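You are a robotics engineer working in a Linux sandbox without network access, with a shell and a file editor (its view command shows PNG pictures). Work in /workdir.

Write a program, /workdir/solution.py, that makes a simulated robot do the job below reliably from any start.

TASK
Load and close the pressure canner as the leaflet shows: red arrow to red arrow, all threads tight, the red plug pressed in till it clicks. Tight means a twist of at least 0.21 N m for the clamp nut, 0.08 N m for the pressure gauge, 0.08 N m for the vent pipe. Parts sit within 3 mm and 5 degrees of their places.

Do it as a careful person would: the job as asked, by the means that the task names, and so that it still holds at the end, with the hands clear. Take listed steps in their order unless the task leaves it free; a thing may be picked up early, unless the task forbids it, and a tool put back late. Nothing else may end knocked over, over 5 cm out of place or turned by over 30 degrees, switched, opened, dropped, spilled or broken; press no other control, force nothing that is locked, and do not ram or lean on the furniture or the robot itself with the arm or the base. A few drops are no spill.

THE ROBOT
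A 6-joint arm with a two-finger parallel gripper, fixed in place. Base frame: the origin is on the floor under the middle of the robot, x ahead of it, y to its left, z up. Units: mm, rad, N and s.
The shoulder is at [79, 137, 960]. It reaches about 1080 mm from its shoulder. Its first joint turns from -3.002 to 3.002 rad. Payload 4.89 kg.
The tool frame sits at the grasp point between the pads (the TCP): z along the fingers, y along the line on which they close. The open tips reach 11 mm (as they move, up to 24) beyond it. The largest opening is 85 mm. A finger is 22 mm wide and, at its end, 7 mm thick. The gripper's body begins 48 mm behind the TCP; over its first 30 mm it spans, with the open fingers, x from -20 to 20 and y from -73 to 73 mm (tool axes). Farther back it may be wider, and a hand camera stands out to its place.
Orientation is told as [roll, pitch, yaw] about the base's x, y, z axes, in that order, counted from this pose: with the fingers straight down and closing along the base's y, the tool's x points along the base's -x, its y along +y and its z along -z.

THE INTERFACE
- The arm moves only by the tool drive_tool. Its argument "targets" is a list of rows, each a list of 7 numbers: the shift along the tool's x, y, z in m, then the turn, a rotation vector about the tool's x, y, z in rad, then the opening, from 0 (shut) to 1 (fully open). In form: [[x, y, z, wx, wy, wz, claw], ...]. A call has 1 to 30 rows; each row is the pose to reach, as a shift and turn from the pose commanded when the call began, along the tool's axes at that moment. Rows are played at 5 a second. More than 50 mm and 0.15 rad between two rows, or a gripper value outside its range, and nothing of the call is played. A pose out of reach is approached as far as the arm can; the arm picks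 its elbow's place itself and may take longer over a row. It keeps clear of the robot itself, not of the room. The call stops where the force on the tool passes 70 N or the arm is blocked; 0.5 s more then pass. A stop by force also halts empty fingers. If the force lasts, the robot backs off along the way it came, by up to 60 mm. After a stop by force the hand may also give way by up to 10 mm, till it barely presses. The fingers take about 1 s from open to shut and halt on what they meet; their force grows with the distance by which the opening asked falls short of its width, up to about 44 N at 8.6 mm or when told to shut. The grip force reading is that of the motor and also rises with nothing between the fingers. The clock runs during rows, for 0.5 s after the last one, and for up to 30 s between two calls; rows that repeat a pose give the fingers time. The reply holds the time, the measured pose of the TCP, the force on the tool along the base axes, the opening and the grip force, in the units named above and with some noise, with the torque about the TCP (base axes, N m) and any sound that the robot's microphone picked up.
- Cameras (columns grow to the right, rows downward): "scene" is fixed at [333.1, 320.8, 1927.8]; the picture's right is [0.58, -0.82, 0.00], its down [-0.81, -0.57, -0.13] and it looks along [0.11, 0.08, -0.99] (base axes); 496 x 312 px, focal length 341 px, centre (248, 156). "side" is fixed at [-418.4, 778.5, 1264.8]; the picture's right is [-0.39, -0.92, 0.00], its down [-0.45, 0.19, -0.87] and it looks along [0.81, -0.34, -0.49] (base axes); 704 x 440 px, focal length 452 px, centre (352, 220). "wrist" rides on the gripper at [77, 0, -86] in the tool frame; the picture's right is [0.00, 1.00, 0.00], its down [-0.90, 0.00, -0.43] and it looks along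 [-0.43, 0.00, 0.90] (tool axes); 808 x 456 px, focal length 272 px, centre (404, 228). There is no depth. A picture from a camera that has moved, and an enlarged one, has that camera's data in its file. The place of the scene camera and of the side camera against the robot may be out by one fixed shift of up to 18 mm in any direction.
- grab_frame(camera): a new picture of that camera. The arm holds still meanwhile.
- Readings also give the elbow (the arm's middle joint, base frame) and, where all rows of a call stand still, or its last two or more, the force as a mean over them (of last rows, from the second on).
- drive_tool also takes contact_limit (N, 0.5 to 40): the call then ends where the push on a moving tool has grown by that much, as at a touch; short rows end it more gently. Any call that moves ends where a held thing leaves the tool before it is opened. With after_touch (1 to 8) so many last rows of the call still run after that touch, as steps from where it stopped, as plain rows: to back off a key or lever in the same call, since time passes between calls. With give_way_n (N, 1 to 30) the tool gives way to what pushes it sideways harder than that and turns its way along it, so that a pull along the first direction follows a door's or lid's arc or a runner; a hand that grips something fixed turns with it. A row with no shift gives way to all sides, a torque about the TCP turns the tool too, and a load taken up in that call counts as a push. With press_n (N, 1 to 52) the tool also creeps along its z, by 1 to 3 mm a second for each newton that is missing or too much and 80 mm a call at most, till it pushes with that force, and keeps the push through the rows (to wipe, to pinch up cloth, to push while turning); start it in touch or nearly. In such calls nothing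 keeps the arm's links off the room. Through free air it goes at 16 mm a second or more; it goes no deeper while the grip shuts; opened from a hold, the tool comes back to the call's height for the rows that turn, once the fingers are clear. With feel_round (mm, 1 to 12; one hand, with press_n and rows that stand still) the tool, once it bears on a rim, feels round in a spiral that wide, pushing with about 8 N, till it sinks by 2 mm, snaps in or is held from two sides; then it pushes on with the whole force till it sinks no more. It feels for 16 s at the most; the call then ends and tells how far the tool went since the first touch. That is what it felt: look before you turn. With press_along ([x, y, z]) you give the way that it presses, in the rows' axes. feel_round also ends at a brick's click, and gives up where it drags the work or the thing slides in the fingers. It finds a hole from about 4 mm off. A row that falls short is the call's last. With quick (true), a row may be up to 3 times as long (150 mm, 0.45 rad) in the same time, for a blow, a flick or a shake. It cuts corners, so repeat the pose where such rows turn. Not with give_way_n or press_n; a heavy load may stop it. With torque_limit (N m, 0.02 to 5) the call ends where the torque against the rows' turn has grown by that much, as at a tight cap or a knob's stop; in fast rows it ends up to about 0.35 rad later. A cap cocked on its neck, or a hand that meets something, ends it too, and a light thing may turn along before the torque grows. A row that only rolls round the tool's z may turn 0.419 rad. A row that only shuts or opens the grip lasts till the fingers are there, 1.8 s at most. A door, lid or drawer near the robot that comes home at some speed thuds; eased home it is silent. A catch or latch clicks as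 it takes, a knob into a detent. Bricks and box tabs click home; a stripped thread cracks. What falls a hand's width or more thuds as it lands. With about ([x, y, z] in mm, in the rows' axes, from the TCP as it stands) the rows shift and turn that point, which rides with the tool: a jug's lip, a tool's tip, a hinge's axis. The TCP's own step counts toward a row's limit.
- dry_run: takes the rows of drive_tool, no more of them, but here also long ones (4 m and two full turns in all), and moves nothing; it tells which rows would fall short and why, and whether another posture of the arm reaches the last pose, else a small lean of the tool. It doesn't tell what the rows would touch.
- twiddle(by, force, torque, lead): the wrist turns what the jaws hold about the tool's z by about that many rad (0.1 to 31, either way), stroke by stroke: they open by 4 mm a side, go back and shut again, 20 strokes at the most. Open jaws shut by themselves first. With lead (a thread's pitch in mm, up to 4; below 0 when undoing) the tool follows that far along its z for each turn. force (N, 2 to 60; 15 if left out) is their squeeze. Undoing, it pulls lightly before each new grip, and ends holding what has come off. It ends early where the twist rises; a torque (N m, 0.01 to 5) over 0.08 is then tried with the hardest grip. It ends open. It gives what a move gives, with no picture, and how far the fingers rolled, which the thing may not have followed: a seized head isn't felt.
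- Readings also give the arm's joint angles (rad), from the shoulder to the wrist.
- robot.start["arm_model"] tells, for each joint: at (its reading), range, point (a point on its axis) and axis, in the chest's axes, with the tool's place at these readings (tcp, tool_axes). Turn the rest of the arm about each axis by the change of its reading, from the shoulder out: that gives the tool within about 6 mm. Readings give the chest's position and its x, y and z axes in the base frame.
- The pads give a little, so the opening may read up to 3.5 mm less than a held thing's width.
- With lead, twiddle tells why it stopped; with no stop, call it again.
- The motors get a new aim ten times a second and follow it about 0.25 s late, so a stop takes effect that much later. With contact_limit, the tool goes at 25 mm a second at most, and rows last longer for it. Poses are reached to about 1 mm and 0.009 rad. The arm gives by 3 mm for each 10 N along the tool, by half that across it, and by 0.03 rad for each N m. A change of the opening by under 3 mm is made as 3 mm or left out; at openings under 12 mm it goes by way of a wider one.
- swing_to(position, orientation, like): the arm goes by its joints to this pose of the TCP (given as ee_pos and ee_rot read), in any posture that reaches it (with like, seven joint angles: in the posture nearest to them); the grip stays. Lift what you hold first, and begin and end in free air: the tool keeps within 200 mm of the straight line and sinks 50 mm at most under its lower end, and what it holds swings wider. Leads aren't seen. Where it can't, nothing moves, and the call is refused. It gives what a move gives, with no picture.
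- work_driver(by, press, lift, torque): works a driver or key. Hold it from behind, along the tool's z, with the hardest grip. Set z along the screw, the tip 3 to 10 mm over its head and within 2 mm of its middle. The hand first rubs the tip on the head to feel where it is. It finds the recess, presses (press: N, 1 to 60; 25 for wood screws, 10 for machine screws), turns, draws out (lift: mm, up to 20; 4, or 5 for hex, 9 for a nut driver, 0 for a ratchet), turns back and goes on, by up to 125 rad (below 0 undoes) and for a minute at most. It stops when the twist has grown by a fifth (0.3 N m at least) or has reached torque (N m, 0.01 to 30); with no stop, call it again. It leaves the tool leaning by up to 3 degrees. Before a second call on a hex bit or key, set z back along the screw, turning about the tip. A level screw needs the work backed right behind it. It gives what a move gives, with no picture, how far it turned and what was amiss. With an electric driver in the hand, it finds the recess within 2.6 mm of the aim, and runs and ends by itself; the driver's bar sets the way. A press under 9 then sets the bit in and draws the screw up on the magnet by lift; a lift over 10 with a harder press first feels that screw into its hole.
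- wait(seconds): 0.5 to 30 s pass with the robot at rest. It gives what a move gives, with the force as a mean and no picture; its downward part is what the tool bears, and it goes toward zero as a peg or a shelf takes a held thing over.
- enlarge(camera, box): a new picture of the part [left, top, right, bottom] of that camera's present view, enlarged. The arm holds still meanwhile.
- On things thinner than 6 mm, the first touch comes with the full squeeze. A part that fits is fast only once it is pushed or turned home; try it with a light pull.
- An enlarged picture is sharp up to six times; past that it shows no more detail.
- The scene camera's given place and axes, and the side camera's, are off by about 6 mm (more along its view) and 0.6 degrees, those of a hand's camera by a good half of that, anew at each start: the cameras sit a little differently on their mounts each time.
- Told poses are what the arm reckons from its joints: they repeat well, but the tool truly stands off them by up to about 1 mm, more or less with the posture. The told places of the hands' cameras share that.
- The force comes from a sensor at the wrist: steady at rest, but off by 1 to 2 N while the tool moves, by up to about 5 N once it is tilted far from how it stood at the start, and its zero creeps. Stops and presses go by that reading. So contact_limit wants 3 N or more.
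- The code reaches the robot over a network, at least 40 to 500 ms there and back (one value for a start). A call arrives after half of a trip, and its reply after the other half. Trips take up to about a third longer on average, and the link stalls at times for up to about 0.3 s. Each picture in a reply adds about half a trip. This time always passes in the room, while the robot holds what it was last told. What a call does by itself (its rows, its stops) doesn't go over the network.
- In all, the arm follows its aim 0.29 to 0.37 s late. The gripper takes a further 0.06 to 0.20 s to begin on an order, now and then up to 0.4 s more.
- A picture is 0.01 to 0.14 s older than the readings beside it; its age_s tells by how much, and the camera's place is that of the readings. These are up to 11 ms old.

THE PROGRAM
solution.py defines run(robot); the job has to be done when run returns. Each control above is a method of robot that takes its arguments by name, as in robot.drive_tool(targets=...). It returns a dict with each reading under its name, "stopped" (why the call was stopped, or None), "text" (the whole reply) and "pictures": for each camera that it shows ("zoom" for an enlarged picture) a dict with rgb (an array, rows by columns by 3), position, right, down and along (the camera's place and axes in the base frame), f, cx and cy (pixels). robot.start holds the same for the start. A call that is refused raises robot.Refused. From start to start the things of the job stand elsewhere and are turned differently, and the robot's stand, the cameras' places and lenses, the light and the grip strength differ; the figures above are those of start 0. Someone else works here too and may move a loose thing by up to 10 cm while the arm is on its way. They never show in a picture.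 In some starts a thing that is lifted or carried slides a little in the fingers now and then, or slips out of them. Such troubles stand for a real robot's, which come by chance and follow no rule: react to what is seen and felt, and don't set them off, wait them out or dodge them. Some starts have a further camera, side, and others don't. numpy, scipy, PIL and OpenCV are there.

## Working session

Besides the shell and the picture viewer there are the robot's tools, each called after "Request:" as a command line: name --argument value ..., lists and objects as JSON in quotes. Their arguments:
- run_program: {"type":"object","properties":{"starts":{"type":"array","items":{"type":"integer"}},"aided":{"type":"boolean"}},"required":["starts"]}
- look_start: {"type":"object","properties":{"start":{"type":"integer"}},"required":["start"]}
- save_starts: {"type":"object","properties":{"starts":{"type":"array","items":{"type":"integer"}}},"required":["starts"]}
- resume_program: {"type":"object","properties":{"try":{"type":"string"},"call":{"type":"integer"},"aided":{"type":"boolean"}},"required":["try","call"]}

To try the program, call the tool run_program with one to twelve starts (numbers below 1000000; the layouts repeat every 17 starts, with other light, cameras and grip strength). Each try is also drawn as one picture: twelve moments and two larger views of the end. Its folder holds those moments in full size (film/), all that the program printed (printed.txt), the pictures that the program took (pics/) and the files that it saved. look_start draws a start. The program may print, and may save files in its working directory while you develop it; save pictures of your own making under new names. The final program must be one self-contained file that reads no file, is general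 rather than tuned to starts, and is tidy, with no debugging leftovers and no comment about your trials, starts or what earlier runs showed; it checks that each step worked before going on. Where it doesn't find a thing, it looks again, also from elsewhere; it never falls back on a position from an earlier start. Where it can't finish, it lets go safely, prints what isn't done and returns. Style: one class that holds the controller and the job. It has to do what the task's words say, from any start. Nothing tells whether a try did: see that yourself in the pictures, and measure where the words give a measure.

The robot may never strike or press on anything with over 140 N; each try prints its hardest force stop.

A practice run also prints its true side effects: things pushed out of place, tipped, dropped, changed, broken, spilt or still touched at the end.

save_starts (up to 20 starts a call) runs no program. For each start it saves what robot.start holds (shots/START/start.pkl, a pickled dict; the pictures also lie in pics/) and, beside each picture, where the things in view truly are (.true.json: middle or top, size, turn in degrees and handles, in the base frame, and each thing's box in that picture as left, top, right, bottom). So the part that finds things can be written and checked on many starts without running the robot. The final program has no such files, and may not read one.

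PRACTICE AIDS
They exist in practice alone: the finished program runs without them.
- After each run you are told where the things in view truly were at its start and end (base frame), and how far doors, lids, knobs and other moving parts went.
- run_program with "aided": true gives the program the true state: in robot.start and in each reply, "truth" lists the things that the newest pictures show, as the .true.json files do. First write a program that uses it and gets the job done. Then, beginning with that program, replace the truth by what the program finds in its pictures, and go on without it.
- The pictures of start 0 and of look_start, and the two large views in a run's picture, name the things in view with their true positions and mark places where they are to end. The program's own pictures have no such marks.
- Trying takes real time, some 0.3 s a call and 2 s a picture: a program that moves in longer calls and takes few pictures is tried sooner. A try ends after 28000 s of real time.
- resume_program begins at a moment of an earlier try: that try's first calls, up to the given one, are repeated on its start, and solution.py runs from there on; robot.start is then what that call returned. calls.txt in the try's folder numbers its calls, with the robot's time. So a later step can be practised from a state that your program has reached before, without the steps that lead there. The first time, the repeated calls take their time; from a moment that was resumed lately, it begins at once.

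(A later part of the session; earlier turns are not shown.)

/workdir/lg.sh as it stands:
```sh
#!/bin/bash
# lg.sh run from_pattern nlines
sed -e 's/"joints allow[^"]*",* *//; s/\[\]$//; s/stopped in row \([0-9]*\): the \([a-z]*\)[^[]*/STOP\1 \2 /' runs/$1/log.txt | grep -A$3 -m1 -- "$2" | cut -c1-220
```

```bash
cd /workdir && ./lg.sh 015_start213 "install jar 0" 16; ./lg.sh 015_start213 "install pipe" 36;  ./lg.sh 015_start213 "install gauge" 42
```

```text
 147.2 #57 ==== install jar 0
 156.9 #62 register jar 0.83 [565 332 734] t0 ERR [ 0.5 -0.1 -1.4] tilt 0/0 yaw 0/-144
 156.9 #62 plan lean 0 tilt 0 roll 0.1 w 49 open 71 at [ 0.   0.  75.3]
 168.8 #66    drive 8 {'contact_limit': 6} p [565.6, 331.7, 809.2] F [-0.7, 0.3, -0.3] Mz 0.02 w 71.3 q6 0.098  
 173.5 #68 PRINT Trying again: the fingers missed the jar.
 176.6 #70 ==== install jar 0
 185.2 #75 register jar 0.51 [560 411 734] t0 ERR [ 0.4  0.2 -1.4] tilt 0/0 yaw 0/-143
 195.2 #80 register  
 208.4 #85 register  
 232.9 #99 register  
 252.1 #104 register  
 278.1 #118 register  
 294.1 #123 register  
 318.2 #137 register  
 335.5 #142 register jar 0.79 [561 411 734] t0 ERR [ 0.7  0.  -1.1] tilt 0/0 yaw 0/-143
 335.5 #142 plan lean 0 tilt 0 roll -0.0 w 49 open 71 at [ 0.   0.  75.3]
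 342.9 #145 pregrasp sup 0.83 d [-0.   0.3  0.2] tilt 0.0 dyaw -0.0 col 0.93 ERR [ 0.7  0.3 -0.9] tilt 0/0 yaw 0/-143
1442.6 #661 ==== install pipe 0
1453.6 #667 register pipe 0.82 [588 232 744] t89 ERR [ 0.1  0.  -1. ] tilt 89/90 yaw 26/23
1453.6 #667 plan lean 50 tilt 39 roll -0.1 w 23 open 45 at [-19.2   0.   28.5]
1462.5 #670 pregrasp sup 0.88 d [ 0.1 -0.1  0. ] tilt 0.4 dyaw -128.0 col 0.71 ERR [ 0.3 -0.2 -1.1] tilt 90/90 yaw -102/23
1467.8 #672    drive 8 {'contact_limit': 6} p [613.9, 243.0, 762.9] F [0.5, -0.7, 0.2] Mz -0.1 w 45.1 q6 -0.124  
1469.7 #673 picked w 23.5
1471.5 #674    drive 9 {} p [614.6, 242.0, 868.6] F [-0.2, -0.5, -0.2] Mz -0.07 w 0.0 q6 -0.126 STOP5 held 
1471.5 #674 PRINT Trying again: the pipe slipped out of the fingers.
1474.9 #676 ==== install pipe 0
1483.8 #681 register pipe 0.55 [609 206 744] t89 ERR [ 1.1  0.3 -1.2] tilt 89/90 yaw -14/-143
1493.1 #686 register pipe 0.55 [610 206 743] t83 ERR [1.2 0.4 0.9] tilt 83/90 yaw 33/-143
1493.1 #686 plan lean 50 tilt 33 roll -0.3 w 23 open 45 at [-16.1  -0.1  28.5]
1500.6 #689 pregrasp sup 0.89 d [-0.1 -0.3  1.5] tilt 5.5 dyaw -4.3 col 0.76 ERR [1.1 0.3 0.3] tilt 88/90 yaw 29/-143
1505.9 #691    drive 8 {'contact_limit': 6} p [631.6, 223.0, 761.4] F [0.9, -1.3, 0.9] Mz -0.17 w 45.1 q6 -0.309  
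1507.8 #692 picked w 24.0
1518.2 #697 refit None True sup 0.87 d [-0.  -0.1  0.2] tilt 0.0 dyaw -0.0 ERR [ 0.5  0.4 -1.5] tilt 0/0 yaw -127/-128
1518.2 #697 refit lid True sup 0.86 d [ 0.  -0.   0.1] tilt 0.0 dyaw 0.0 ERR [-0.   0.4 -1.6] tilt 0/0 yaw -127/-128
1524.8 #700 hold sup 0.97 d [ 0.1 -0.1 -1.5] tilt 0.3 dyaw -5.5 moved [ 0.1 -0.1 -1.5] ERR [-0.9 -0.  -1.3] tilt 0/1 yaw 59/56
1524.8 #700 refit None True sup 0.73 d [ 0. -0.  0.] tilt 0.0 dyaw 0.0 ERR [ 0.5  0.4 -1.5] tilt 0/0 yaw -127/-128
1530.7 #702    drive 12 {'contact_limit': 6} p [492.5, 567.6, 889.5] F [-2.1, 0.6, 1.1] Mz -0.09 w 23.1 q6 -0.054 STOP12 force 
1530.7 #702    height over seat 3.2 off [-0.5  -0.18]
1535.8 #706 inspect sup 0.94 d [-0.4 -0.5 -0.5] tilt 0.4 dyaw 4.3 ERR [-0.5 -0.  -0. ] tilt 0/0 yaw -123/58
1550.9 #711    drive 9 {'contact_limit': 6} p [505.3, 579.7, 895.7] F [-0.7, -0.1, 0.4] Mz 0.01 w 36.7 q6 -2.875  
1557.1 #713    drive 15 {'torque_limit': 0.08} p [504.9, 580.1, 894.8] F [-2.8, 2.0, -0.3] Mz 0.01 w 20.9 q6 2.902  
1569.0 #717    drive 13 {'torque_limit': 0.08} p [504.6, 580.0, 893.7] F [-3.8, -1.5, 1.6] Mz 0.0 w 20.9 q6 2.904  
1579.8 #721    drive 13 {'torque_limit': 0.08} p [505.0, 580.2, 892.7] F [-2.4, 2.4, 0.0] Mz 0.03 w 20.9 q6 2.904  
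1588.7 #725    drive 13 {'torque_limit': 0.08} p [504.0, 579.4, 892.2] F [0.0, 0.7, 0.0] Mz -0.15 w 20.9 q6 0.162 STOP8 torque 
1591.5 #727    drive 1 {} p [504.0, 579.4, 892.2] F [-0.8, -0.3, -0.4] Mz 0.15 w 20.9 q6 0.211  
1592.6 #728    drive 1 {} p [504.0, 579.4, 892.2] F [-0.1, -1.2, -0.6] Mz 0.15 w 20.9 q6 0.244  
1593.7 #729    drive 1 {} p [504.0, 579.4, 892.2] F [-0.2, -1.1, -0.2] Mz 0.48 w 20.9 q6 0.274  
1596.2 #731 tighten True target 0.25 zero 0.000 last 0.470
1599.5 #733 screwed pipe 0 lift 0.24
1599.5 #733 ==== install gauge 0
1612.0 #740 register  
1620.2 #745 register gauge 0.23 [453 721 737] t51 ERR [-562.4  318.1   -5.7] tilt 51/0 yaw -102/0
1632.8 #750 register  
1644.4 #755 register  
1599.5 #733 ==== install gauge 0
1612.0 #740 register  
1620.2 #745 register gauge 0.23 [453 721 737] t51 ERR [-562.4  318.1   -5.7] tilt 51/0 yaw -102/0
1632.8 #750 register  
1644.4 #755 register  
1657.9 #760 register  
1688.6 #776 register  
1706.3 #781 register  
1738.8 #797 register  
1755.2 #802 register  
1784.3 #817 register  
1804.9 #824 register gauge 0.79 [1012  387  735] t0 ERR [-0.1  0.5 -0.5] tilt 0/0 yaw 40/0
1804.9 #824 plan lean 29 tilt 29 roll -0.2 w 44 open 66 at [-7.   1.9 44.6]
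1812.0 #827 pregrasp sup 0.82 d [-0.1 -0.3 -0. ] tilt 0.0 dyaw 0.0 col 0.72 ERR [-0.3  0.2 -0.5] tilt 0/0 yaw 80/0
1817.2 #829    drive 8 {'contact_limit': 6} p [1005.2, 383.3, 778.8] F [-1.5, 0.1, -0.2] Mz -0.02 w 66.4 q6 -0.18  
1819.0 #830 picked w 44.4
1821.2 #831    drive 8 {} p [993.9, 379.4, 921.5] F [-1.1, 0.2, -0.4] Mz -0.03 w 0.0 q6 -0.182 STOP5 held 
1821.2 #831 PRINT Trying again: the gauge slipped out of the fingers.
1824.4 #833 ==== install gauge 0
1834.5 #839 register gauge 0.65 [1002  381  737] t52 ERR [ 1.   0.9 -1.1] tilt 52/52 yaw 64/-18
1847.0 #845 register gauge 0.69 [1002  381  737] t51 ERR [ 0.8  0.7 -0.8] tilt 51/52 yaw 63/-18
1847.0 #845 plan None
1847.0 #845 plan None
1847.0 #845 plan lean 89 tilt 38 roll 2.7 w 44 open 66 at [-11.6   3.   32. ]
1861.2 #849 pregrasp sup 0.90 d [-0.2  0.4 -0. ] tilt 0.2 dyaw 1.2 col 0.85 ERR [ 0.6  1.  -0.8] tilt 51/52 yaw 65/-18
1866.5 #851    drive 8 {'contact_limit': 6} p [1015.4, 392.9, 766.4] F [-1.4, 0.2, 0.1] Mz -0.05 w 66.9 q6 2.717  
1869.1 #852 picked w 44.4
1881.7 #857 hold sup 0.96 d [ 0.4  0.  -0.4] tilt 0.5 dyaw 0.1 moved [ 0.2  0.1 -0.8] ERR [-0.6  0.3 -1.6] tilt 52/53 yaw -107/169
1886.9 #859    drive 10 {'contact_limit': 4} p [817.7, 97.0, 765.8] F [-0.4, -1.0, 0.5] Mz -0.05 w 44.4 q6 -0.635 STOP10 force 
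1899.3 #866 register gauge 0.53 [830 110 737] t52 ERR [ 0.1  0.1 -1.5] tilt 52/53 yaw -107/169
1899.3 #866 plan lean 0 tilt 52 roll 2.2 w 44 open 66 at [ 0.  0. 44.]
1907.5 #869 pregrasp sup 0.83 d [-0.2  0.1  0.4] tilt 0.2 dyaw -0.2 col 0.93 ERR [-0.1  0.2 -1. ] tilt 52/53 yaw -82/169
1912.9 #871    drive 8 {'contact_limit': 6} p [806.4, 84.6, 763.9] F [-2.0, 0.3, 0.9] Mz -0.11 w 66.4 q6 2.217  
1914.8 #872 picked w 44.4
1929.1 #878 refit None True sup 0.87 d [ 0.2 -0.1 -0. ] tilt 0.0 dyaw -0.1 ERR [ 0.7  0.3 -1.6] tilt 0/0 yaw -128/-128
1929.1 #878 refit lid True sup 0.87 d [ 0. -0.  0.] tilt 0.0 dyaw -0.0 ERR [ 0.2  0.3 -1.7] tilt 0/0 yaw -127/-128
1935.3 #881 hold sup 0.87 d [ 0.  -0.2  0.2] tilt 0.2 dyaw 0.0 moved [ 0.  -0.2  0.2] ERR [ 0.5 -0.3 -1.2] tilt 0/0 yaw 70/-31
1935.3 #881 refit None True sup 0.85 d [-0. -0. -0.] tilt 0.0 dyaw 0.0 ERR [ 0.7  0.3 -1.6] tilt 0/0 yaw -128/-128
1940.9 #883    drive 12 {'contact_limit': 6} p [614.5, 564.2, 904.0] F [-0.9, 0.3, -0.3] Mz 0.01 w 44.4 q6 0.374 STOP12 force 
1940.9 #883    height over seat 3.2 off [-0.39  0.03]
1945.7 #887 inspect sup 0.79 d [-0.7 -0.8 -0.1] tilt 0.2 dyaw 0.0 ERR [ 0.3 -0.4 -0.1] tilt 0/0 yaw -87/-31
1958.8 #891    drive 9 {'contact_limit': 6} p [614.3, 563.9, 905.3] F [-0.6, 0.2, -0.2] Mz 0.01 w 60.1 q6 -2.555  
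1964.8 #893    drive 14 {'torque_limit': 0.08} p [614.5, 564.3, 904.7] F [-2.2, -0.3, 2.1] Mz 0.03 w 44.9 q6 2.906  
```

```bash
cd /workdir && ls && wc -l src/*
```

```text
build.py
cal.pkl
dev.py
dims.py
dims2.py
dims3.py
e1.py
e2.py
e3.py
e4.py
leaf.py
lg.sh
lib.py
lib2.py
load.py
m.py
mont.py
motion.py
pics
runs
shots
snap.py
solution.py
src
start0
sub.py
t10.py
t7.py
t8.py
t9.py
t_bias.py
t_cal.py
t_col.py
t_det.py
t_plan.py
t_prof.py
t_x.py
tri.py
truths.py
tw.py
v
vw.py
x_nuts.py
x_snap.py
x_strip.py
   11 src/0_head.py
   75 src/a_geometry.py
  101 src/b_shapes.py
  126 src/c_parts.py
  162 src/d_vision.py
  196 src/e_detect.py
  185 src/f_arm.py
  269 src/g_eyes.py
  392 src/h_job.py
 1517 total
```

```bash
cd /workdir && cat src/0_head.py src/a_geometry.py src/b_shapes.py src/c_parts.py
```

```text
"""Loads and closes a pressure canner with one arm, guided by the wrist camera and the force sensor.

Every part has a small model of its edges and colours. The models are fitted to pictures to find the parts, to see
how they sit in the fingers and to check them in their places. Lengths are in mm, angles in rad. A frame is a 4 x 4
pose. A step that goes wrong raises RuntimeError and is tried again from a fresh look.
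"""
import cv2
import numpy as np
from scipy.spatial import ConvexHull
from scipy.spatial.transform import Rotation

UP = np.array([0.0, 0.0, 1.0])
TOOL_DOWN = np.diag([-1.0, 1.0, -1.0])


# ---------------------------------------------------------------- geometry

def unit(v):
    v = np.asarray(v, float)
    return v / np.maximum(np.linalg.norm(v, axis=-1, keepdims=True), 1e-9)


def dot(a, b):
    return np.sum(a * b, axis=-1)


def wrap(angle, period=2 * np.pi):
    return (angle + period / 2) % period - period / 2


def polar(radius, angle, z=0.0):
    return np.stack(np.broadcast_arrays(radius * np.cos(angle), radius * np.sin(angle), z), -1)


def turn(vector):
    return Rotation.from_rotvec(vector).as_matrix()


def turn_of(axes):
    return Rotation.from_matrix(axes).as_rotvec()


def turn_between(a, b):
    """The shortest turn that takes the direction a to b."""
    normal = np.cross(a, b)
    return turn(unit(normal) * np.arctan2(np.linalg.norm(normal), a @ b))


def pose(position=(0, 0, 0), axes=np.eye(3)):
    frame = np.eye(4)
    frame[:3, :3], frame[:3, 3] = axes, position
    return frame


def inverse(frame):
    return np.linalg.inv(frame)


def apply(frame, points):
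    return np.asarray(points, float) @ frame[:3, :3].T + frame[:3, 3]


def shifted(frame, shift):
    return pose(frame[:3, 3] + shift, frame[:3, :3])


def spun(frame, angle):
    return frame @ pose(axes=turn(angle * UP))


def tilt_of(frame):
    return np.arccos(np.clip(frame[2, 2], -1, 1))


def yaw_of(frame):
    return np.arctan2(frame[1, 0], frame[0, 0])


def gap(a, b):
    """The level distance between two frames."""
    return np.linalg.norm(a[:2, 3] - b[:2, 3])


def ramp(x, low, high):
    return np.clip((x - low) / (high - low), 0, 1)


# ---------------------------------------------------------------- shapes of the parts
# A shape is a set of tables in the part's own frame (origin under its middle, z up):
#   edges   point, tangent, the normals of the two faces that meet there, radius of rounding
#   skin    point, normal, colour class
#   blocks  upright cylinders (x, y, bottom, top, radius) that hide things and stand in the way

TABLE, LIGHT, CREAM, DARK, RED, BRASS, GOLD, WOOD, STEEL = range(9)


def table(*columns):
    """Columns side by side; single values and single vectors are repeated in every row."""
    columns = [np.atleast_2d(np.asarray(c, float)) for c in columns]
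    rows = max(len(c) for c in columns)
    return np.hstack([np.broadcast_to(c, (rows, c.shape[1])) for c in columns])


def angles(count):
    return (np.arange(count) + 0.5) * 2 * np.pi / count


def circle(radius, z, at=(0, 0, 0), where=None):
    """A circle drawn on an upward face."""
    a = angles(int(np.clip(radius * 2, 12, 96))) if where is None else where
    return {"edges": table(polar(radius, a, z) + at, polar(1, a + np.pi / 2), UP, UP, 0)}


def lines(*corners, normals=(UP, UP), count=5):
    """Straight edges from corner to corner."""
    corners, along = np.array(corners, float), (np.arange(count)[:, None] + 0.5) / count
    return {"edges": np.vstack([table(a + along * (b - a), unit(b - a), *normals, 0)
                                for a, b in zip(corners, corners[1:])])}


def paint(colour, radius, z, at=(0, 0, 0), count=12, normal=UP):
    """A ring of points of one colour on a level face."""
    return {"skin": table(polar(radius, angles(count), z) + at, normal, colour)}


def drum(radius, bottom, top, colour=None, at=(0, 0, 0), rounding=(0, 0), lobes=0.0):
    """An upright cylinder with rounded ends, or with ten lobes of the given height."""
    a = angles(60 if lobes else int(np.clip(radius * 2, 12, 96)))
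    reach = radius - lobes * np.cos(10 * a)
    tangent = unit(polar(reach, a + np.pi / 2) + polar(10 * lobes * np.sin(10 * a), a))
    out = np.cross(tangent, UP)
    edges = [table(polar(reach - r, a, z - side * r) + at, tangent, out, side * UP, r)
             for z, side, r in ((bottom, -1, rounding[0]), (top, 1, rounding[1]))]
    levels = np.linspace(bottom + rounding[0], top - rounding[1], 7)[1:-1]
    if not lobes:
        edges += [table(polar(0, 0, levels) + at, UP, polar(1, q), polar(1, q + np.pi / 2), radius) for q in angles(4)]
    shape = {"edges": np.vstack(edges), **block(radius - lobes, bottom + rounding[0], top - rounding[1], at)}
    if colour is not None:
        a = angles(12)
        shape["skin"] = np.vstack([table(polar(radius, a, z) + at, polar(1, a), colour) for z in levels[[0, -1]]])
    return shape


def prism(corners, bottom, top, colour):
    """An upright prism over a polygon whose corners run anticlockwise."""
    corners = np.array(corners, float)
    sides = np.roll(corners, -1, 0) - corners
    outs = unit(np.cross(sides, UP))
    pieces = []
    for k, (a, side, out) in enumerate(zip(corners, sides, outs)):
        count = int(np.clip(np.linalg.norm(side) / 8, 4, 16))
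        pieces += [lines(a + z * UP, a + side + z * UP, normals=(out, face), count=count)
                   for z, face in ((bottom, -UP), (top, UP))]
        pieces.append(lines(a + bottom * UP, a + top * UP, normals=(out, outs[k - 1])))
        pieces += [{"skin": table(a + side * s + UP * (bottom + h * (top - bottom)), out, colour)}
                   for s in (0.3, 0.7) for h in (0.25, 0.75)]
    return join(*pieces)


def hexagon(flats, bottom, top):
    return join(prism(polar(flats / np.sqrt(3), angles(6)), bottom, top, BRASS), block(flats / 2, bottom, top))


def block(radius, bottom, top, at=(0, 0, 0)):
    return {"blocks": table(at[0], at[1], bottom, top, radius)}


def arrow(tip, base, half, z):
    corners = np.array([[0, tip, z], [-half, base, z], [half, base, z]])
    inner = 0.5 * corners + 0.5 * corners.mean(0)
    return join(lines(*corners, corners[0]), {"skin": table(np.tile(inner, (3, 1)), UP, RED)})


def join(*pieces):
    return {key: np.vstack([np.empty((0, width))] + [p[key] for p in pieces if key in p])
            for key, width in (("edges", 13), ("skin", 7), ("blocks", 5))}


def carried(shape, frame):
    """The edges and blocks of an upright shape, as seen from the outside of its frame."""
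    edges, blocks = shape["edges"].copy(), shape["blocks"].copy()
    edges[:, :12] = (edges[:, :12].reshape(-1, 3) @ frame[:3, :3].T).reshape(-1, 12)
    edges[:, :3] += frame[:3, 3]
    blocks[:, :3] = apply(frame, blocks[:, :3])
    blocks[:, 3] += blocks[:, 2] - shape["blocks"][:, 2]
    return {"edges": edges, "blocks": blocks}


STUDS = polar(119.0, angles(4))
RINGS = polar(51.9, angles(4))
BOSSES = dict(zip(("gauge", "pipe", "plug"), polar(64.0, np.radians([90, -30, 210]))))
POT_RIM, POT_FLOOR, STUD_TOP, LID_SEAT = 104.8, 6.2, 131.0, 97.8
RACK_PLATE, LUG_TOP, LID_TOP, BOSS_TOP, STEM, HOLDER_TOP = 5.0, 17.5, 23.5, 33.6, 8.0, 20.0


def pot_shape():
    rim = angles(96)
    rim = rim[(abs(wrap(rim - np.pi / 4, np.pi / 2)) > 0.14) & (abs(wrap(rim + np.pi / 2)) > 0.19)]
    tab = [(-15.8, -108, 103.3), (-15.8, -128.7, 103.3), (15.8, -128.7, 103.3), (15.8, -108, 103.3)]
    handles = [(side * x, y, 0) for side in (-1, 1) for x, y in ((112, -28), (126, -20), (126, 0), (126, 20), (112, 28))]
    return join(circle(106, POT_RIM, where=rim), circle(95.1, POT_RIM), lines(*tab), arrow(-109.4, -128.7, 12, 103.3),
                paint(LIGHT, 100.5, POT_RIM, count=24), block(105, 0, POT_FLOOR), block(18, 95, 103, (0, -116, 0)),
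                *[block(5.5, 0, POT_RIM - 0.5, at) for at in polar(100.5, angles(80))],
                *[join(drum(3.3, POT_RIM, STUD_TOP, at=at), block(14, 88, 103, at)) for at in STUDS],
                *[block(13, 62, 84, at) for at in handles])


def lid_shape():
    lugs = [join(drum(14.6, 7.8, LUG_TOP, at=at), circle(6.2, LUG_TOP, at), paint(LIGHT, 10.5, LUG_TOP, at, 4))
            for at in STUDS]
    bosses = [join(drum(12, 24, BOSS_TOP, at=at), circle(6, BOSS_TOP, at)) for at in BOSSES.values()]
    return join(drum(104.6, 6.2, 17.6), *lugs, *bosses, drum(19.5, 33, 53, rounding=(2.6, 2.6)),
                arrow(-80.5, -62.8, 10.9, 24), paint(LIGHT, 92, 21), paint(DARK, 10, 53), block(75, 17, 23))


def rack_shape():
    square = angles(4) + np.pi / 4
    spots = np.vstack([at + polar(14, square) for at in RINGS] + [polar(59.9, square), polar(75.9, square)])
    return join(circle(89, RACK_PLATE), drum(10.7, 68, 88, rounding=(2.3, 2.3)), block(88, 0, RACK_PLATE),
                *[circle(3.8, RACK_PLATE, at) for at in spots], *[circle(31.4, 19, at, angles(24)) for at in RINGS],
                {"skin": table(spots + RACK_PLATE * UP, UP, DARK)}, paint(DARK, 4, 88, count=6),
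                *[paint(LIGHT, 14, RACK_PLATE, at, 4) for at in RINGS], paint(LIGHT, 85, RACK_PLATE))


def holder_shape():
    spots = [(x, y, 20) for x in (-14, 14) for y in np.linspace(-88, 88, 9)]
    blocks = [block(11.5, 0, 20, (x, y)) for x in (-11.5, 11.5) for y in np.linspace(-85, 85, 19)]
    return join(prism([(22.5, -95, 0), (22.5, 95, 0), (-22.5, 95, 0), (-22.5, -95, 0)], 0, 20, STEEL),
                {"skin": table(spots * 2, UP, WOOD)}, *[circle(5.3, 20, (0, y, 0)) for y in (-65, 0, 65)], *blocks)


# keys:   a colour that gives the part away, a point amid that colour, and the least and greatest radius of the patch
# period: the turn about its axis after which the part looks the same (0: round)
# rests:  the tilts (degrees) at which it can lie
# grip:   the height and width of the place where the fingers take it, and the lowest height their tips may reach
# flats:  how many sides it has there on which the pads lie flat, if it is not round
PARTS = {
    "pot": dict(shape=pot_shape(), keys=[(RED, (0, -122, 103.3), 2.5, 9)], period=360, rests=[0]),
    "lid": dict(shape=lid_shape(), keys=[(RED, (0, -69, 24), 2.5, 9)], period=360, rests=[0], grip=(43, 39, 33)),
    "rack": dict(shape=rack_shape(), keys=[(DARK, (0, 0, 80), 7, 17)], period=90, rests=[0], grip=(78, 21.5, 65)),
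    "jar": dict(shape=join(circle(19.2, 70), drum(24.4, 56.2, 70, GOLD, rounding=(0, 1.8)),
                           drum(26.6, 0, 53.3, rounding=(3, 4)), paint(CREAM, 12, 70), paint(GOLD, 21.5, 70),
                           {"skin": drum(26.6, -2, 60, RED)["skin"]}),
                keys=[(CREAM, (0, 0, 70), 10, 27), (RED, (0, 0, 28), 7, 30)], period=0, rests=[0, 90],
                grip=(63, 49, 54)),
    "holder": dict(shape=holder_shape(), keys=[(WOOD, (0, 0, 15), 14, 32)], period=180, rests=[0]),
    "gauge": dict(shape=join(drum(22.1, 21.8, 42, STEEL, rounding=(1, 2.7)), circle(19.9, 42), hexagon(18.2, STEM, 21.8),
                             drum(4.6, 0, STEM), paint(LIGHT, 8, 42), paint(LIGHT, 15, 42)),
                  keys=[(LIGHT, (0, 0, 42), 6, 25), (BRASS, (0, 0, 13), 3.5, 13)], period=60, rests=[0, 53, 180],
                  grip=(32, 44.5, 20)),
    "pipe": dict(shape=join(drum(4.5, 0, STEM, BRASS), hexagon(20.6, STEM, 21.8),
                            drum(3.9, 21.8, 44, BRASS, rounding=(0, 2)), paint(BRASS, 7, 21.8, count=6)),
                 keys=[(BRASS, (0, 0, 15), 6, 15)], period=60, rests=[90, 65, 0], grip=(15, 23, 4.5), flats=6),
    "nut": dict(shape=join(drum(14.8, 5, 17, DARK, lobes=0.6), circle(5, 17), drum(11, 0, 5), paint(DARK, 10, 17),
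                           paint(DARK, 8, 0, normal=-UP)),
                keys=[(DARK, (0, 0, 12), 7, 20)], period=36, rests=[0, 180, 90], grip=(11, 30.5, 3.5), flats=10),
    "weight": dict(shape=join(drum(15.7, 18.5, 26, DARK, rounding=(0, 1.5)), drum(15.5, 0, 18.5, STEEL),
                              paint(DARK, 5, 26), paint(DARK, 12, 26)),
                   keys=[(DARK, (0, 0, 24), 3, 20)], period=0, rests=[0, 90, 180], grip=(15, 31.5, 6)),
    "plug": dict(shape=join(drum(10.4, STEM, 21, RED, rounding=(1.4, 2.4)), drum(4.5, 0, STEM, RED), paint(RED, 5, 21),
                            paint(RED, 7.5, STEM, normal=-UP)),
                 keys=[(RED, (0, 0, 15), 5.5, 14)], period=0, rests=[0, 55, 90, 180], grip=(14.5, 21, 10)),
}


# The steps of the leaflet in their order; the nuts are taken crosswise.
# base:   the part that carries it
# places: where its origin belongs in the base's frame
# turns:  its turns there, if they matter
# hover:  a height over its place at which it is clear of the base
# rest:   the height over its place to which it goes by itself
# twist:  the torque (N m) to which its thread is turned down; the nuts are only snugged at first
# tips:   the height on the part to which the fingertips reach while they turn it
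FITTED = {name: boss + (BOSS_TOP - STEM) * UP for name, boss in BOSSES.items()}
SEATS = {
    "rack": dict(base="pot", places=[POT_FLOOR * UP], turns=np.arange(4) * np.pi / 2, hover=140, rest=0),
    "jar": dict(base="rack", places=RINGS + RACK_PLATE * UP, hover=135, rest=0),
    "lid": dict(base="pot", places=[LID_SEAT * UP], turns=[0], hover=45, rest=0),
    "nut": dict(base="pot", places=STUDS[[0, 2, 1, 3]] + (LID_SEAT + LUG_TOP) * UP, hover=27, rest=7, twist=0.13, tips=7.5),
    "pipe": dict(base="lid", places=[FITTED["pipe"]], hover=20, rest=4, twist=0.25, tips=10.5),
    "gauge": dict(base="lid", places=[FITTED["gauge"]], hover=20, rest=4, twist=0.25, tips=22),
    "plug": dict(base="lid", places=[FITTED["plug"]], hover=20, rest=1.5),
    "weight": dict(base="lid", places=[FITTED["pipe"] + 26 * UP], hover=30, rest=0),
}
BASES = ("pot", "rack", "lid")
LOOK_ALIKES = (["nut", "weight"], ["jar", "gauge"])
PITCH = 1.25
NUT_TWISTS = (0.3, 0.48, 0.48)   # N m, round by round; about two thirds stay, well over the 0.21 that count as tight


# ---------------------------------------------------------------- the hand

FULL_OPENING = 85.0
HAND_BALLS = np.array([[77, 0, -92, 22], [45, 0, -105, 22], [0, 0, -105, 42], [0, 0, -150, 45], [0, 0, -200, 45]])


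def tip_reach(opening):
    """How far the fingertips stand beyond the TCP; the fingers swing on links."""
    return 11 + np.sqrt(57.5 ** 2 - (opening / 2 - 5.5) ** 2) - 44


def finger_pieces(opening):
    """The convex pieces of both fingers, each as a cloud of points in the tool frame."""
    face = np.array([opening / 2, tip_reach(opening)])
    profiles = [(11, face + [(0, 0), (7.2, 0), (0, -38), (7.2, -38)]),
                (8, face + [(7, -3), (16, -3), (7, -42), (15, -42)]),
                (19.5, [face + (1, -42), face + (13, -42), (7, -80), (21, -80)]),
                (14, [face + (13, -42), face + (32, -48), (21, -80), (69, -85)]),
                (37, [(0, -66), (36, -66), (0, -85), (38, -85)])]
    x, across, back = (g.reshape(-1, 1) for g in np.meshgrid(np.linspace(-1, 1, 5), [0, 0.5, 1], np.linspace(0, 1, 5)))
    weights = np.hstack([(1 - across) * (1 - back), across * (1 - back), (1 - across) * back, across * back])
    return [np.hstack([x * half, weights @ np.array(corners)]) * (1, side, 1)
            for half, corners in profiles for side in (-1, 1)]
```

```bash
cd /workdir && cat src/d_vision.py src/e_detect.py
```

```text
# ---------------------------------------------------------------- pictures
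# A view is a picture with its camera: "rgb", "frame" (x right, y down, z along the line of sight),
# "f", "centre", and masks: "free" (not hidden by the hand or its load), "ground" (what parts may lie on),
# "region" (within the table's outline) and "classes" (colours).

def project(view, points):
    """Pixels and depths of points."""
    local = (points - view["frame"][:3, 3]) @ view["frame"][:3, :3]
    depth = np.maximum(local[..., 2], 1.0)
    return view["centre"] + view["f"] * local[..., :2] / depth[..., None], depth


def on_level(view, pixels, z):
    """Where the rays through the pixels meet the level z."""
    slope = (np.asarray(pixels, float) - view["centre"]) / view["f"]
    rays = np.concatenate([slope, np.ones_like(slope[..., :1])], -1) @ view["frame"][:3, :3].T
    eye = view["frame"][:3, 3]
    return eye + rays * (z - eye[2]) / np.minimum(rays[..., 2:], -0.05)


def free_pixels(view, clouds):
    """The mask of a view's pixels that none of these convex clouds of points hides."""
    hidden = np.zeros(view["rgb"].shape[:2], np.uint8)
    for cloud in clouds:
        cv2.fillConvexPoly(hidden, cv2.convexHull(np.int32(np.clip(project(view, cloud)[0], -3e4, 3e4))), 1)
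    return np.float32(cv2.dilate(hidden, np.ones((5, 5))) == 0)


def sample(image, pixels):
    """The image's values at an array of pixels (rows by columns by 2); zero outside the image."""
    return cv2.remap(image, pixels.astype(np.float32), None, cv2.INTER_LINEAR)


def in_sight(view, points):
    return sample(view["free"], project(view, points)[0][None])[0] > 0.99


def unhidden(blocks, points, eye):
    """Which points have no block between them and the eye."""
    ray = (eye - points)[:, None]
    start = points[:, None, :2] - blocks[:, :2]
    rise = np.where(abs(ray[..., 2]) < 1e-6, 1e-6, ray[..., 2])
    ends = np.stack([blocks[:, 2] + 0.3 - points[:, 2:], blocks[:, 3] - 0.3 - points[:, 2:]]) / rise
    first, last = np.clip(ends.min(0), 0, 1), np.clip(ends.max(0), 0, 1)
    nearest = np.clip(-dot(start, ray[..., :2]) / (dot(ray[..., :2], ray[..., :2]) + 1e-9), first, last)
    miss = np.linalg.norm(start + nearest[..., None] * ray[..., :2], axis=-1)
    return ~np.any((last > first) & (miss < blocks[:, 4] - 0.4), axis=1)


def outline(shape, frame, view):
    """The points and tangents of a shape's edges that show in a view."""
    eye = apply(inverse(frame), view["frame"][:3, 3])
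    core, tangent, one, other, radius = np.split(shape["edges"], [3, 6, 9, 12], axis=1)
    sharp, points = radius[:, 0] == 0, core
    for _ in range(3):
        sight = unit(eye - points)
        a, b = dot(one, sight), dot(other, sight)
        points = core + radius * unit(abs(b)[:, None] * one + abs(a)[:, None] * other)
    shown = np.where(sharp, np.maximum(a, b) > 0.08, a * b < 0) & in_sight(view, apply(frame, points))
    shown[shown] = unhidden(shape["blocks"], points[shown], eye)
    return apply(frame, points[shown]), tangent[shown] @ frame[:3, :3].T


def find_edges(view, points, tangents, reach):
    """Looks across each expected edge for the picture's edge, at most reach mm away.

    Gives how far off it lies (mm), how clear it is (0 to 1) and the direction in space in which that counts."""
    pixels, depth = project(view, points)
    along = unit(project(view, points + 0.1 * tangents)[0] - pixels)
    across = along[:, ::-1] * [1, -1]
    scale = view["f"] / depth
    step = max(0.6, reach * np.median(scale) / 9)
    offsets = np.arange(-11, 12)
    blur = round(0.6 * step, 1)
    if blur not in view["blurred"]:
        view["blurred"][blur] = cv2.GaussianBlur(view["rgb"].astype(np.float32) + 8, (0, 0), blur)
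    grid = pixels[:, None] + step * offsets[:, None] * across[:, None]
    profile = sum(sample(view["blurred"][blur], grid + k * (step + 0.6) * along[:, None]) for k in (-1, 0, 1)) / 3
    change, slope = (np.linalg.norm(p[:, 2:] - p[:, :-2], axis=-1) for p in (profile ** 0.5, profile ** 1.5))
    change *= sample(view["free"], grid[:, 2:]) * sample(view["free"], grid[:, :-2]) > 0.99
    left, middle, right = change[:, :-2], change[:, 1:-1], change[:, 2:]
    clear = middle / (middle + 1.0) * (middle >= left) * (middle > right) * (left * right > 0)
    best = np.argmax(clear * np.exp(-0.5 * (offsets[2:-2] / 7) ** 2), axis=1)
    left, middle, right, clear = (x[np.arange(len(best)), best] for x in (slope, slope[:, 1:], slope[:, 2:], clear))
    offset = offsets[2:-2][best] + np.clip(0.5 * (right - left) / np.maximum(2 * middle - left - right, 1e-6), -1, 1)
    lean = dot(across, pixels - view["centre"]) / view["f"]
    direction = np.column_stack([across, -lean]) @ view["frame"][:3, :3].T
    return offset * step / scale, ramp(clear, 0.15, 0.6), direction


def fit(shape, frame, views, doubt, reaches=(5, 3, 2, 1.2, 0.8), axes=np.eye(3), mount_doubt=1e-6):
    """Moves a shape till its edges lie on those of the views.

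    doubt: how far the given frame may be out, along and about the axes (mm, rad). With mount_doubt the views'
    cameras are corrected too, all by one shift and turn. Gives the frame, the share of the edges that were
    found in place, and the cameras' correction."""
    middle = shape["edges"][:, :3].mean(0)
    stiffness = 1 / np.concatenate([doubt, np.broadcast_to(mount_doubt, 6)]) ** 2
    total, mount, support = np.zeros(12), np.eye(4), 0.0
    for reach in reaches:
        rows, misses, weights, grains = [], [], [], []
        centre = apply(frame, middle)
        for view in views:
            view = dict(view, frame=view["frame"] @ mount)
            points, tangents = outline(shape, frame, view)
            if len(points) < 8:
                continue
            miss, weight, way = find_edges(view, points, tangents, reach)
            eye, camera = view["frame"][:3, 3], view["frame"][:3, :3]
            rows.append(np.hstack([way @ axes, np.cross(points - centre, way) @ axes,
                                   -way @ camera, -np.cross(points - eye, way) @ camera]))
            misses.append(miss)
            weights.append(weight)
            grains.append(project(view, points)[1] / view["f"])
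        if not rows:
            return frame, 0.0, mount
        rows, misses, weights, grains = (np.concatenate(x) for x in (rows, misses, weights, grains))
        noise = np.maximum(0.3 * reach, 0.6 * grains)
        change = np.zeros(12)
        for _ in range(5):
            trust = weights / (1 + ((misses - rows @ change) / noise) ** 2) ** 2 / (1.5 * noise) ** 2
            change = np.linalg.solve(rows.T @ (trust[:, None] * rows) + np.diag(stiffness),
                                     rows.T @ (trust * misses) - stiffness * total)
        total += change
        rotation = turn(axes @ change[3:6])
        frame = pose(centre + axes @ change[:3] - rotation @ centre, rotation) @ frame
        mount = mount @ pose(change[6:9], turn(change[9:]))
        support = np.mean(weights * (abs(misses - rows @ change) < 0.3 + grains))
    return frame, support, mount


def best_fit_of(results):
    return max(results, key=lambda result: result[1])


def fit_turns(shape, period, frame, *details, **options):
    """The best fit() from several first turns, since lobes, corners and studs are found only from close by."""
    spins = (0, -0.06, 0.06) if period > 60 else np.radians(np.arange(3 if period else 1) * period / 3)
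    return best_fit_of(fit(shape, spun(frame, spin), *details, **options) for spin in spins)


def fit_shifts(shape, frame, *details):
    """The best fit() from several first places, since the two edges of a rim are easily taken for each other."""
    shifts = [0 * UP, *polar(7, angles(6)), *polar(14, angles(12))]
    return best_fit_of(fit(shape, shifted(frame, shift), *details) for shift in shifts)


def fit_pot_and_camera(frame, close, far):
    """The pot's frame, its support and the camera's correction, from close views all round it and some far ones.

    Each close view alone puts the pot elsewhere; the shift of the camera that reconciles them is the first guess."""
    shape, doubt, reaches = PARTS["pot"]["shape"], [6, 6, 6, 1e-4, 1e-4, 0.1], (8, 6, 4, 3, 2, 1.2, 0.8)
    places = [fit_shifts(shape, frame, [view], doubt, reaches)[0][:3, 3] - frame[:3, 3] for view in close]
    rows = [np.hstack([np.eye(3), -view["frame"][:3, :3]]) for view in close]
    shifts = np.linalg.lstsq(np.vstack([*rows, 0.2 * np.eye(6)]), np.concatenate([*places, np.zeros(6)]), rcond=None)[0]
    first = pose(shifts[3:])
    views = [dict(view, frame=view["frame"] @ first) for view in close + far]
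    frame, support, mount = fit_turns(shape, 360, shifted(frame, shifts[:3]), views, doubt, (*reaches, 0.8),
                                      mount_doubt=[4] * 3 + [0.01] * 3)
    return frame, support, first @ mount



def colour_classes(rgb, table_colour):
    """For each pixel, how well it fits each colour class. The table's blue serves as the white balance."""
    image = cv2.GaussianBlur(rgb.astype(np.float32), (0, 0), 0.7) * np.float32([0.6, 0.72, 0.795] / table_colour)
    red, green, blue = cv2.split(image)
    bright = (red + green + blue) / 3
    warm, ruddy = (red - blue) / (red + blue + 0.03), (red - green) / (red + green + 0.03)
    plain = ramp(warm, 0.14, 0.07)
    grey = plain * ramp(warm, -0.11, -0.06)
    yellow = ramp(ruddy - 0.55 * warm, 0.02, -0.04)
    return np.stack([ramp(warm, -0.05, -0.1) * ramp(bright, 0.2, 0.35),
                     grey * ramp(bright, 0.48, 0.64),
                     ramp(warm, -0.07, -0.02) * ramp(warm, 0.21, 0.15) * ramp(bright, 0.48, 0.64),
                     np.maximum(grey * ramp(bright, 0.7, 0.55), plain * ramp(bright, 0.35, 0.25)),
                     ramp(ruddy, 0.08, 0.18) * (1 - yellow),
                     yellow * ramp(warm, 0.21, 0.34),
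                     yellow * ramp(warm, 0.07, 0.15),
                     ramp(warm, 0.08, 0.14) * ramp(warm, 0.38, 0.3) * ramp(ruddy, 0.14, 0.1) * ramp(bright, 0.4, 0.6),
                     ramp(warm, 0.3, 0.15)], dtype=np.float16)


def table_colour_of(rgb, known=None):
    """The median colour of the table top, if the picture shows enough of it. At first sight it is the bluest area."""
    pixels = cv2.blur(rgb, (3, 3)).reshape(-1, 3)[::7] + 1.0
    lit = pixels[pixels[:, 2] > 60]
    if known is None:
        known = np.median(lit[np.argsort(lit[:, 0] / lit[:, 2])[:len(pixels) // 8]], axis=0)
    red, green, blue = (lit / known).T
    bluish = lit[(blue > 0.88 * red) & (blue > 0.92 * green)]
    return np.median(bluish, axis=0) if len(bluish) > 0.08 * len(pixels) else known


def table_region(classes):
    """The part of a picture that the table top spans, with whatever stands on it."""
    blue = cv2.morphologyEx(np.uint8(classes[TABLE] > 0.7), cv2.MORPH_OPEN, np.ones((9, 9)))
    _, labels, stats, _ = cv2.connectedComponentsWithStats(blue)
    areas = stats[:, cv2.CC_STAT_AREA] * (np.arange(len(stats)) > 0)
    points = cv2.findNonZero(np.uint8(areas > max(0.05 * areas.max(), 1))[labels])
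    region = np.zeros_like(blue)
    if points is not None:
        cv2.fillConvexPoly(region, cv2.convexHull(points), 1)
    return region


def patches(view, colour, level, least, most):
    """Pixels amid patches of a colour whose inscribed radius (mm, at that level) lies between least and most."""
    mask = cv2.morphologyEx(np.uint8(view["classes"][colour] * view["free"] > 0.5), cv2.MORPH_CLOSE, np.ones((3, 3)))
    count, labels, stats, _ = cv2.connectedComponentsWithStats(1 - mask)
    grain = (view["frame"][2, 3] - level) / view["f"]
    mask |= np.uint8(stats[:, cv2.CC_STAT_AREA] * grain ** 2 < 200)[labels]
    depth = cv2.distanceTransform(mask, cv2.DIST_L2, 5)
    rows, columns = np.nonzero((depth >= cv2.dilate(depth, np.ones((5, 5))) - 0.3) & (depth > 1.5) & (view["region"] > 0))
    pixels = np.column_stack([columns, rows])
    points = on_level(view, pixels, level)
    radii = depth[rows, columns] * project(view, points)[1] / view["f"]
    kept = []
    for k in np.argsort(-radii):
        if least < radii[k] < most and all(np.linalg.norm(points[k] - points[j]) > max(9, least) for j in kept):
            kept.append(k)
    return pixels[kept]


def hull_points(shape):
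    """Points that span a shape."""
    if "hull" not in shape:
        rims = [polar(radius, angles(12), z) + (x, y, 0) for x, y, *levels, radius in shape["blocks"] for z in levels]
        points = np.vstack([shape["edges"][:, :3], *rims])
        shape["hull"] = points[ConvexHull(points).vertices]
    return shape["hull"]


def span(kind, frame):
    return apply(frame, hull_points(PARTS[kind]["shape"]))


def middle_of(kind, frame):
    return apply(frame, hull_points(PARTS[kind]["shape"])[:, 2].max() / 2 * UP)


def colour_match(kind, frame, view, slack):
    """How well a part's colours, and the bare ground round it, match the view; with the best frame within slack."""
    shape = PARTS[kind]["shape"]
    eye = apply(inverse(frame), view["frame"][:3, 3])
    points, normals, colours = np.split(shape["skin"], [3, 6], axis=1)
    facing = dot(unit(eye - points), normals)
    shown = (facing > 0.15) & unhidden(shape["blocks"][:12], points, eye)
    points = apply(frame, points[shown])
    if len(points) < 6:
        return 0.0, frame
    pixels, depth = project(view, points)
    grain = depth.mean() / view["f"]
    rim, ways = project(view, span(kind, frame))[0], polar(1, angles(16))[:, :2]
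    around = rim[np.argmax(rim @ ways.T, axis=0)] + ways * (3.5 / grain + 1)
    steps = np.arange(-slack, slack + 1, 2)
    shifts = np.stack(np.meshgrid(steps, steps), -1).reshape(-1, 2) / grain

    def look_up(places):
        places = np.rint(shifts[:, None] + places).astype(int)
        height, width = view["free"].shape
        row, column = np.clip(places[..., 1], 0, height - 1), np.clip(places[..., 0], 0, width - 1)
        return row, column, view["free"][row, column] * (row == places[..., 1]) * (column == places[..., 0])

    row, column, free = look_up(pixels)
    colours = colours[shown, 0].astype(int)
    weight = facing[shown] * np.where(colours == STEEL, 0.2, 1.0)
    inside = (view["classes"][colours, row, column] * free + 0.4 * (1 - free)) @ weight / weight.sum()
    row, column, free = look_up(around)
    bare = np.maximum(view["ground"][row, column], 0.8 * view["classes"][WOOD, row, column] * (kind in BOSSES))
    outside = np.mean(bare * free + 0.6 * (1 - free), axis=1)
    score = inside ** 2 * (0.3 + 0.7 * outside) - 1e-3 * np.linalg.norm(shifts, axis=1) * grain
    best = np.argmax(score)
    ends = on_level(view, [pixels.mean(0), pixels.mean(0) + shifts[best]], points[:, 2].mean())
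    return score[best], shifted(frame, ends[1] - ends[0])


def resting_frames(kind, tilt):
    """The ways in which a part can lie at the origin with that tilt (degrees)."""
    part = PARTS[kind]
    if tilt not in part:
        headings = angles(16) if tilt % 180 else np.radians(np.arange(0, part["period"] * (part["period"] > 60) + 1, 6))
        frames = [pose(axes=turn(heading * UP) @ turn([0, np.radians(tilt), 0])) for heading in headings]
        part[tilt] = [shifted(frame, -span(kind, frame)[:, 2].min() * UP) for frame in frames]
    return part[tilt]


def guesses(kind, view, level, near=None):
    """Frames in which a part that rests on that level would explain a patch of its colour: (score, frame)."""
    part = PARTS[kind]
    for colour, key, least, most in part["keys"]:
        for pixel in patches(view, colour, level + key[2], least, most):
            if near is not None and np.linalg.norm((on_level(view, pixel, level + key[2]) - near)[:2]) > 130:
                continue
            for tilt, lift in [(tilt, 0) for tilt in part["rests"]] + [(0, HOLDER_TOP - STEM)] * (kind in BOSSES):
                frames = resting_frames(kind, tilt)
                spot = on_level(view, pixel, level + lift + apply(frames[0], key)[2])
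                frames = [shifted(frame, spot - apply(frame, key)) for frame in frames]
                if tilt % 180 and max(colour_match(kind, frame, view, 6)[0] for frame in frames[::4]) < 0.13:
                    continue
                matches = sorted((colour_match(kind, frame, view, 6) for frame in frames), key=lambda match: -match[0])
                yield from (match for match in matches[:4 if tilt % 180 else 1] if match[0] > 0.22)


def fit_part(kind, frame, views, level=4.0, height=1.0, reaches=(6, 4, 2.5, 1.5, 1)):
    """The frame and support of a part at rest; an upright one stays upright."""
    lean = 1e-4 if abs(frame[2, 2]) > 0.995 else 0.12
    doubt = [level, level, height, lean, lean, 0.2]
    return fit_turns(PARTS[kind]["shape"], PARTS[kind]["period"], frame, views, doubt, reaches)[:2]


def rate(kind, frame, views):
    """Fits a guess to the nearest views that show it. Gives its score and the fitted frame."""
    middle = middle_of(kind, frame)
    views = [view for view in views if in_sight(view, middle[None])[0]]
    views = sorted(views, key=lambda view: np.linalg.norm(view["frame"][:3, 3] - middle) / view["f"])[:3]
    if not views:
        return 0.0, frame
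    frame, support = fit_part(kind, frame, views, height=1.5)
    colours = sorted(colour_match(kind, frame, view, 0)[0] for view in views)
    usual = abs(np.degrees(tilt_of(frame)) - PARTS[kind]["rests"][0]) < 12
    return np.mean(colours[-2:]) * support * (1 if usual else 0.85), frame


def look_alikes(kind):
    return next((group for group in LOOK_ALIKES if kind in group), [kind])


def overlap(one, other):
    """Whether two things would fill the same room."""
    for a, b in ((one, other), (other, one)):
        middle = apply(inverse(a["frame"]), middle_of(b["kind"], b["frame"]))
        x, y, _, top, radius = PARTS[a["kind"]]["shape"]["blocks"].T
        lodged = a["kind"] == "holder" and b["kind"] in BOSSES
        if not lodged and np.any((np.hypot(middle[0] - x, middle[1] - y) < radius + 6) & (middle[2] > -12)
                                 & (middle[2] < top.max() + 12)):
            return True
    return False


def detect(views, kinds, level, near=None):
    """The things of these kinds that the views show on that level, the clearest first."""
    found = []
    for kind in kinds:
        tried = []
        ranked = sorted((guess for view in views for guess in guesses(kind, view, level, near)), key=lambda g: -g[0])
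        for _, frame in ranked:
            fresh = all(np.linalg.norm((frame - old)[:3, 3]) > 6 or frame[:3, 2] @ old[:3, 2] < 0.9 for old in tried)
            if fresh and sum(gap(frame, old) < 45 for old in tried) < 14 and len(tried) < 40:
                tried.append(frame)
                score, frame = rate(kind, frame, views)
                found.append({"kind": kind, "frame": frame, "score": score})
    kept = []
    for thing in sorted(found, key=lambda thing: -thing["score"]):
        if thing["score"] > 0.2 and not any(overlap(thing, other) for other in kept):
            kept.append(thing)
    return kept
```

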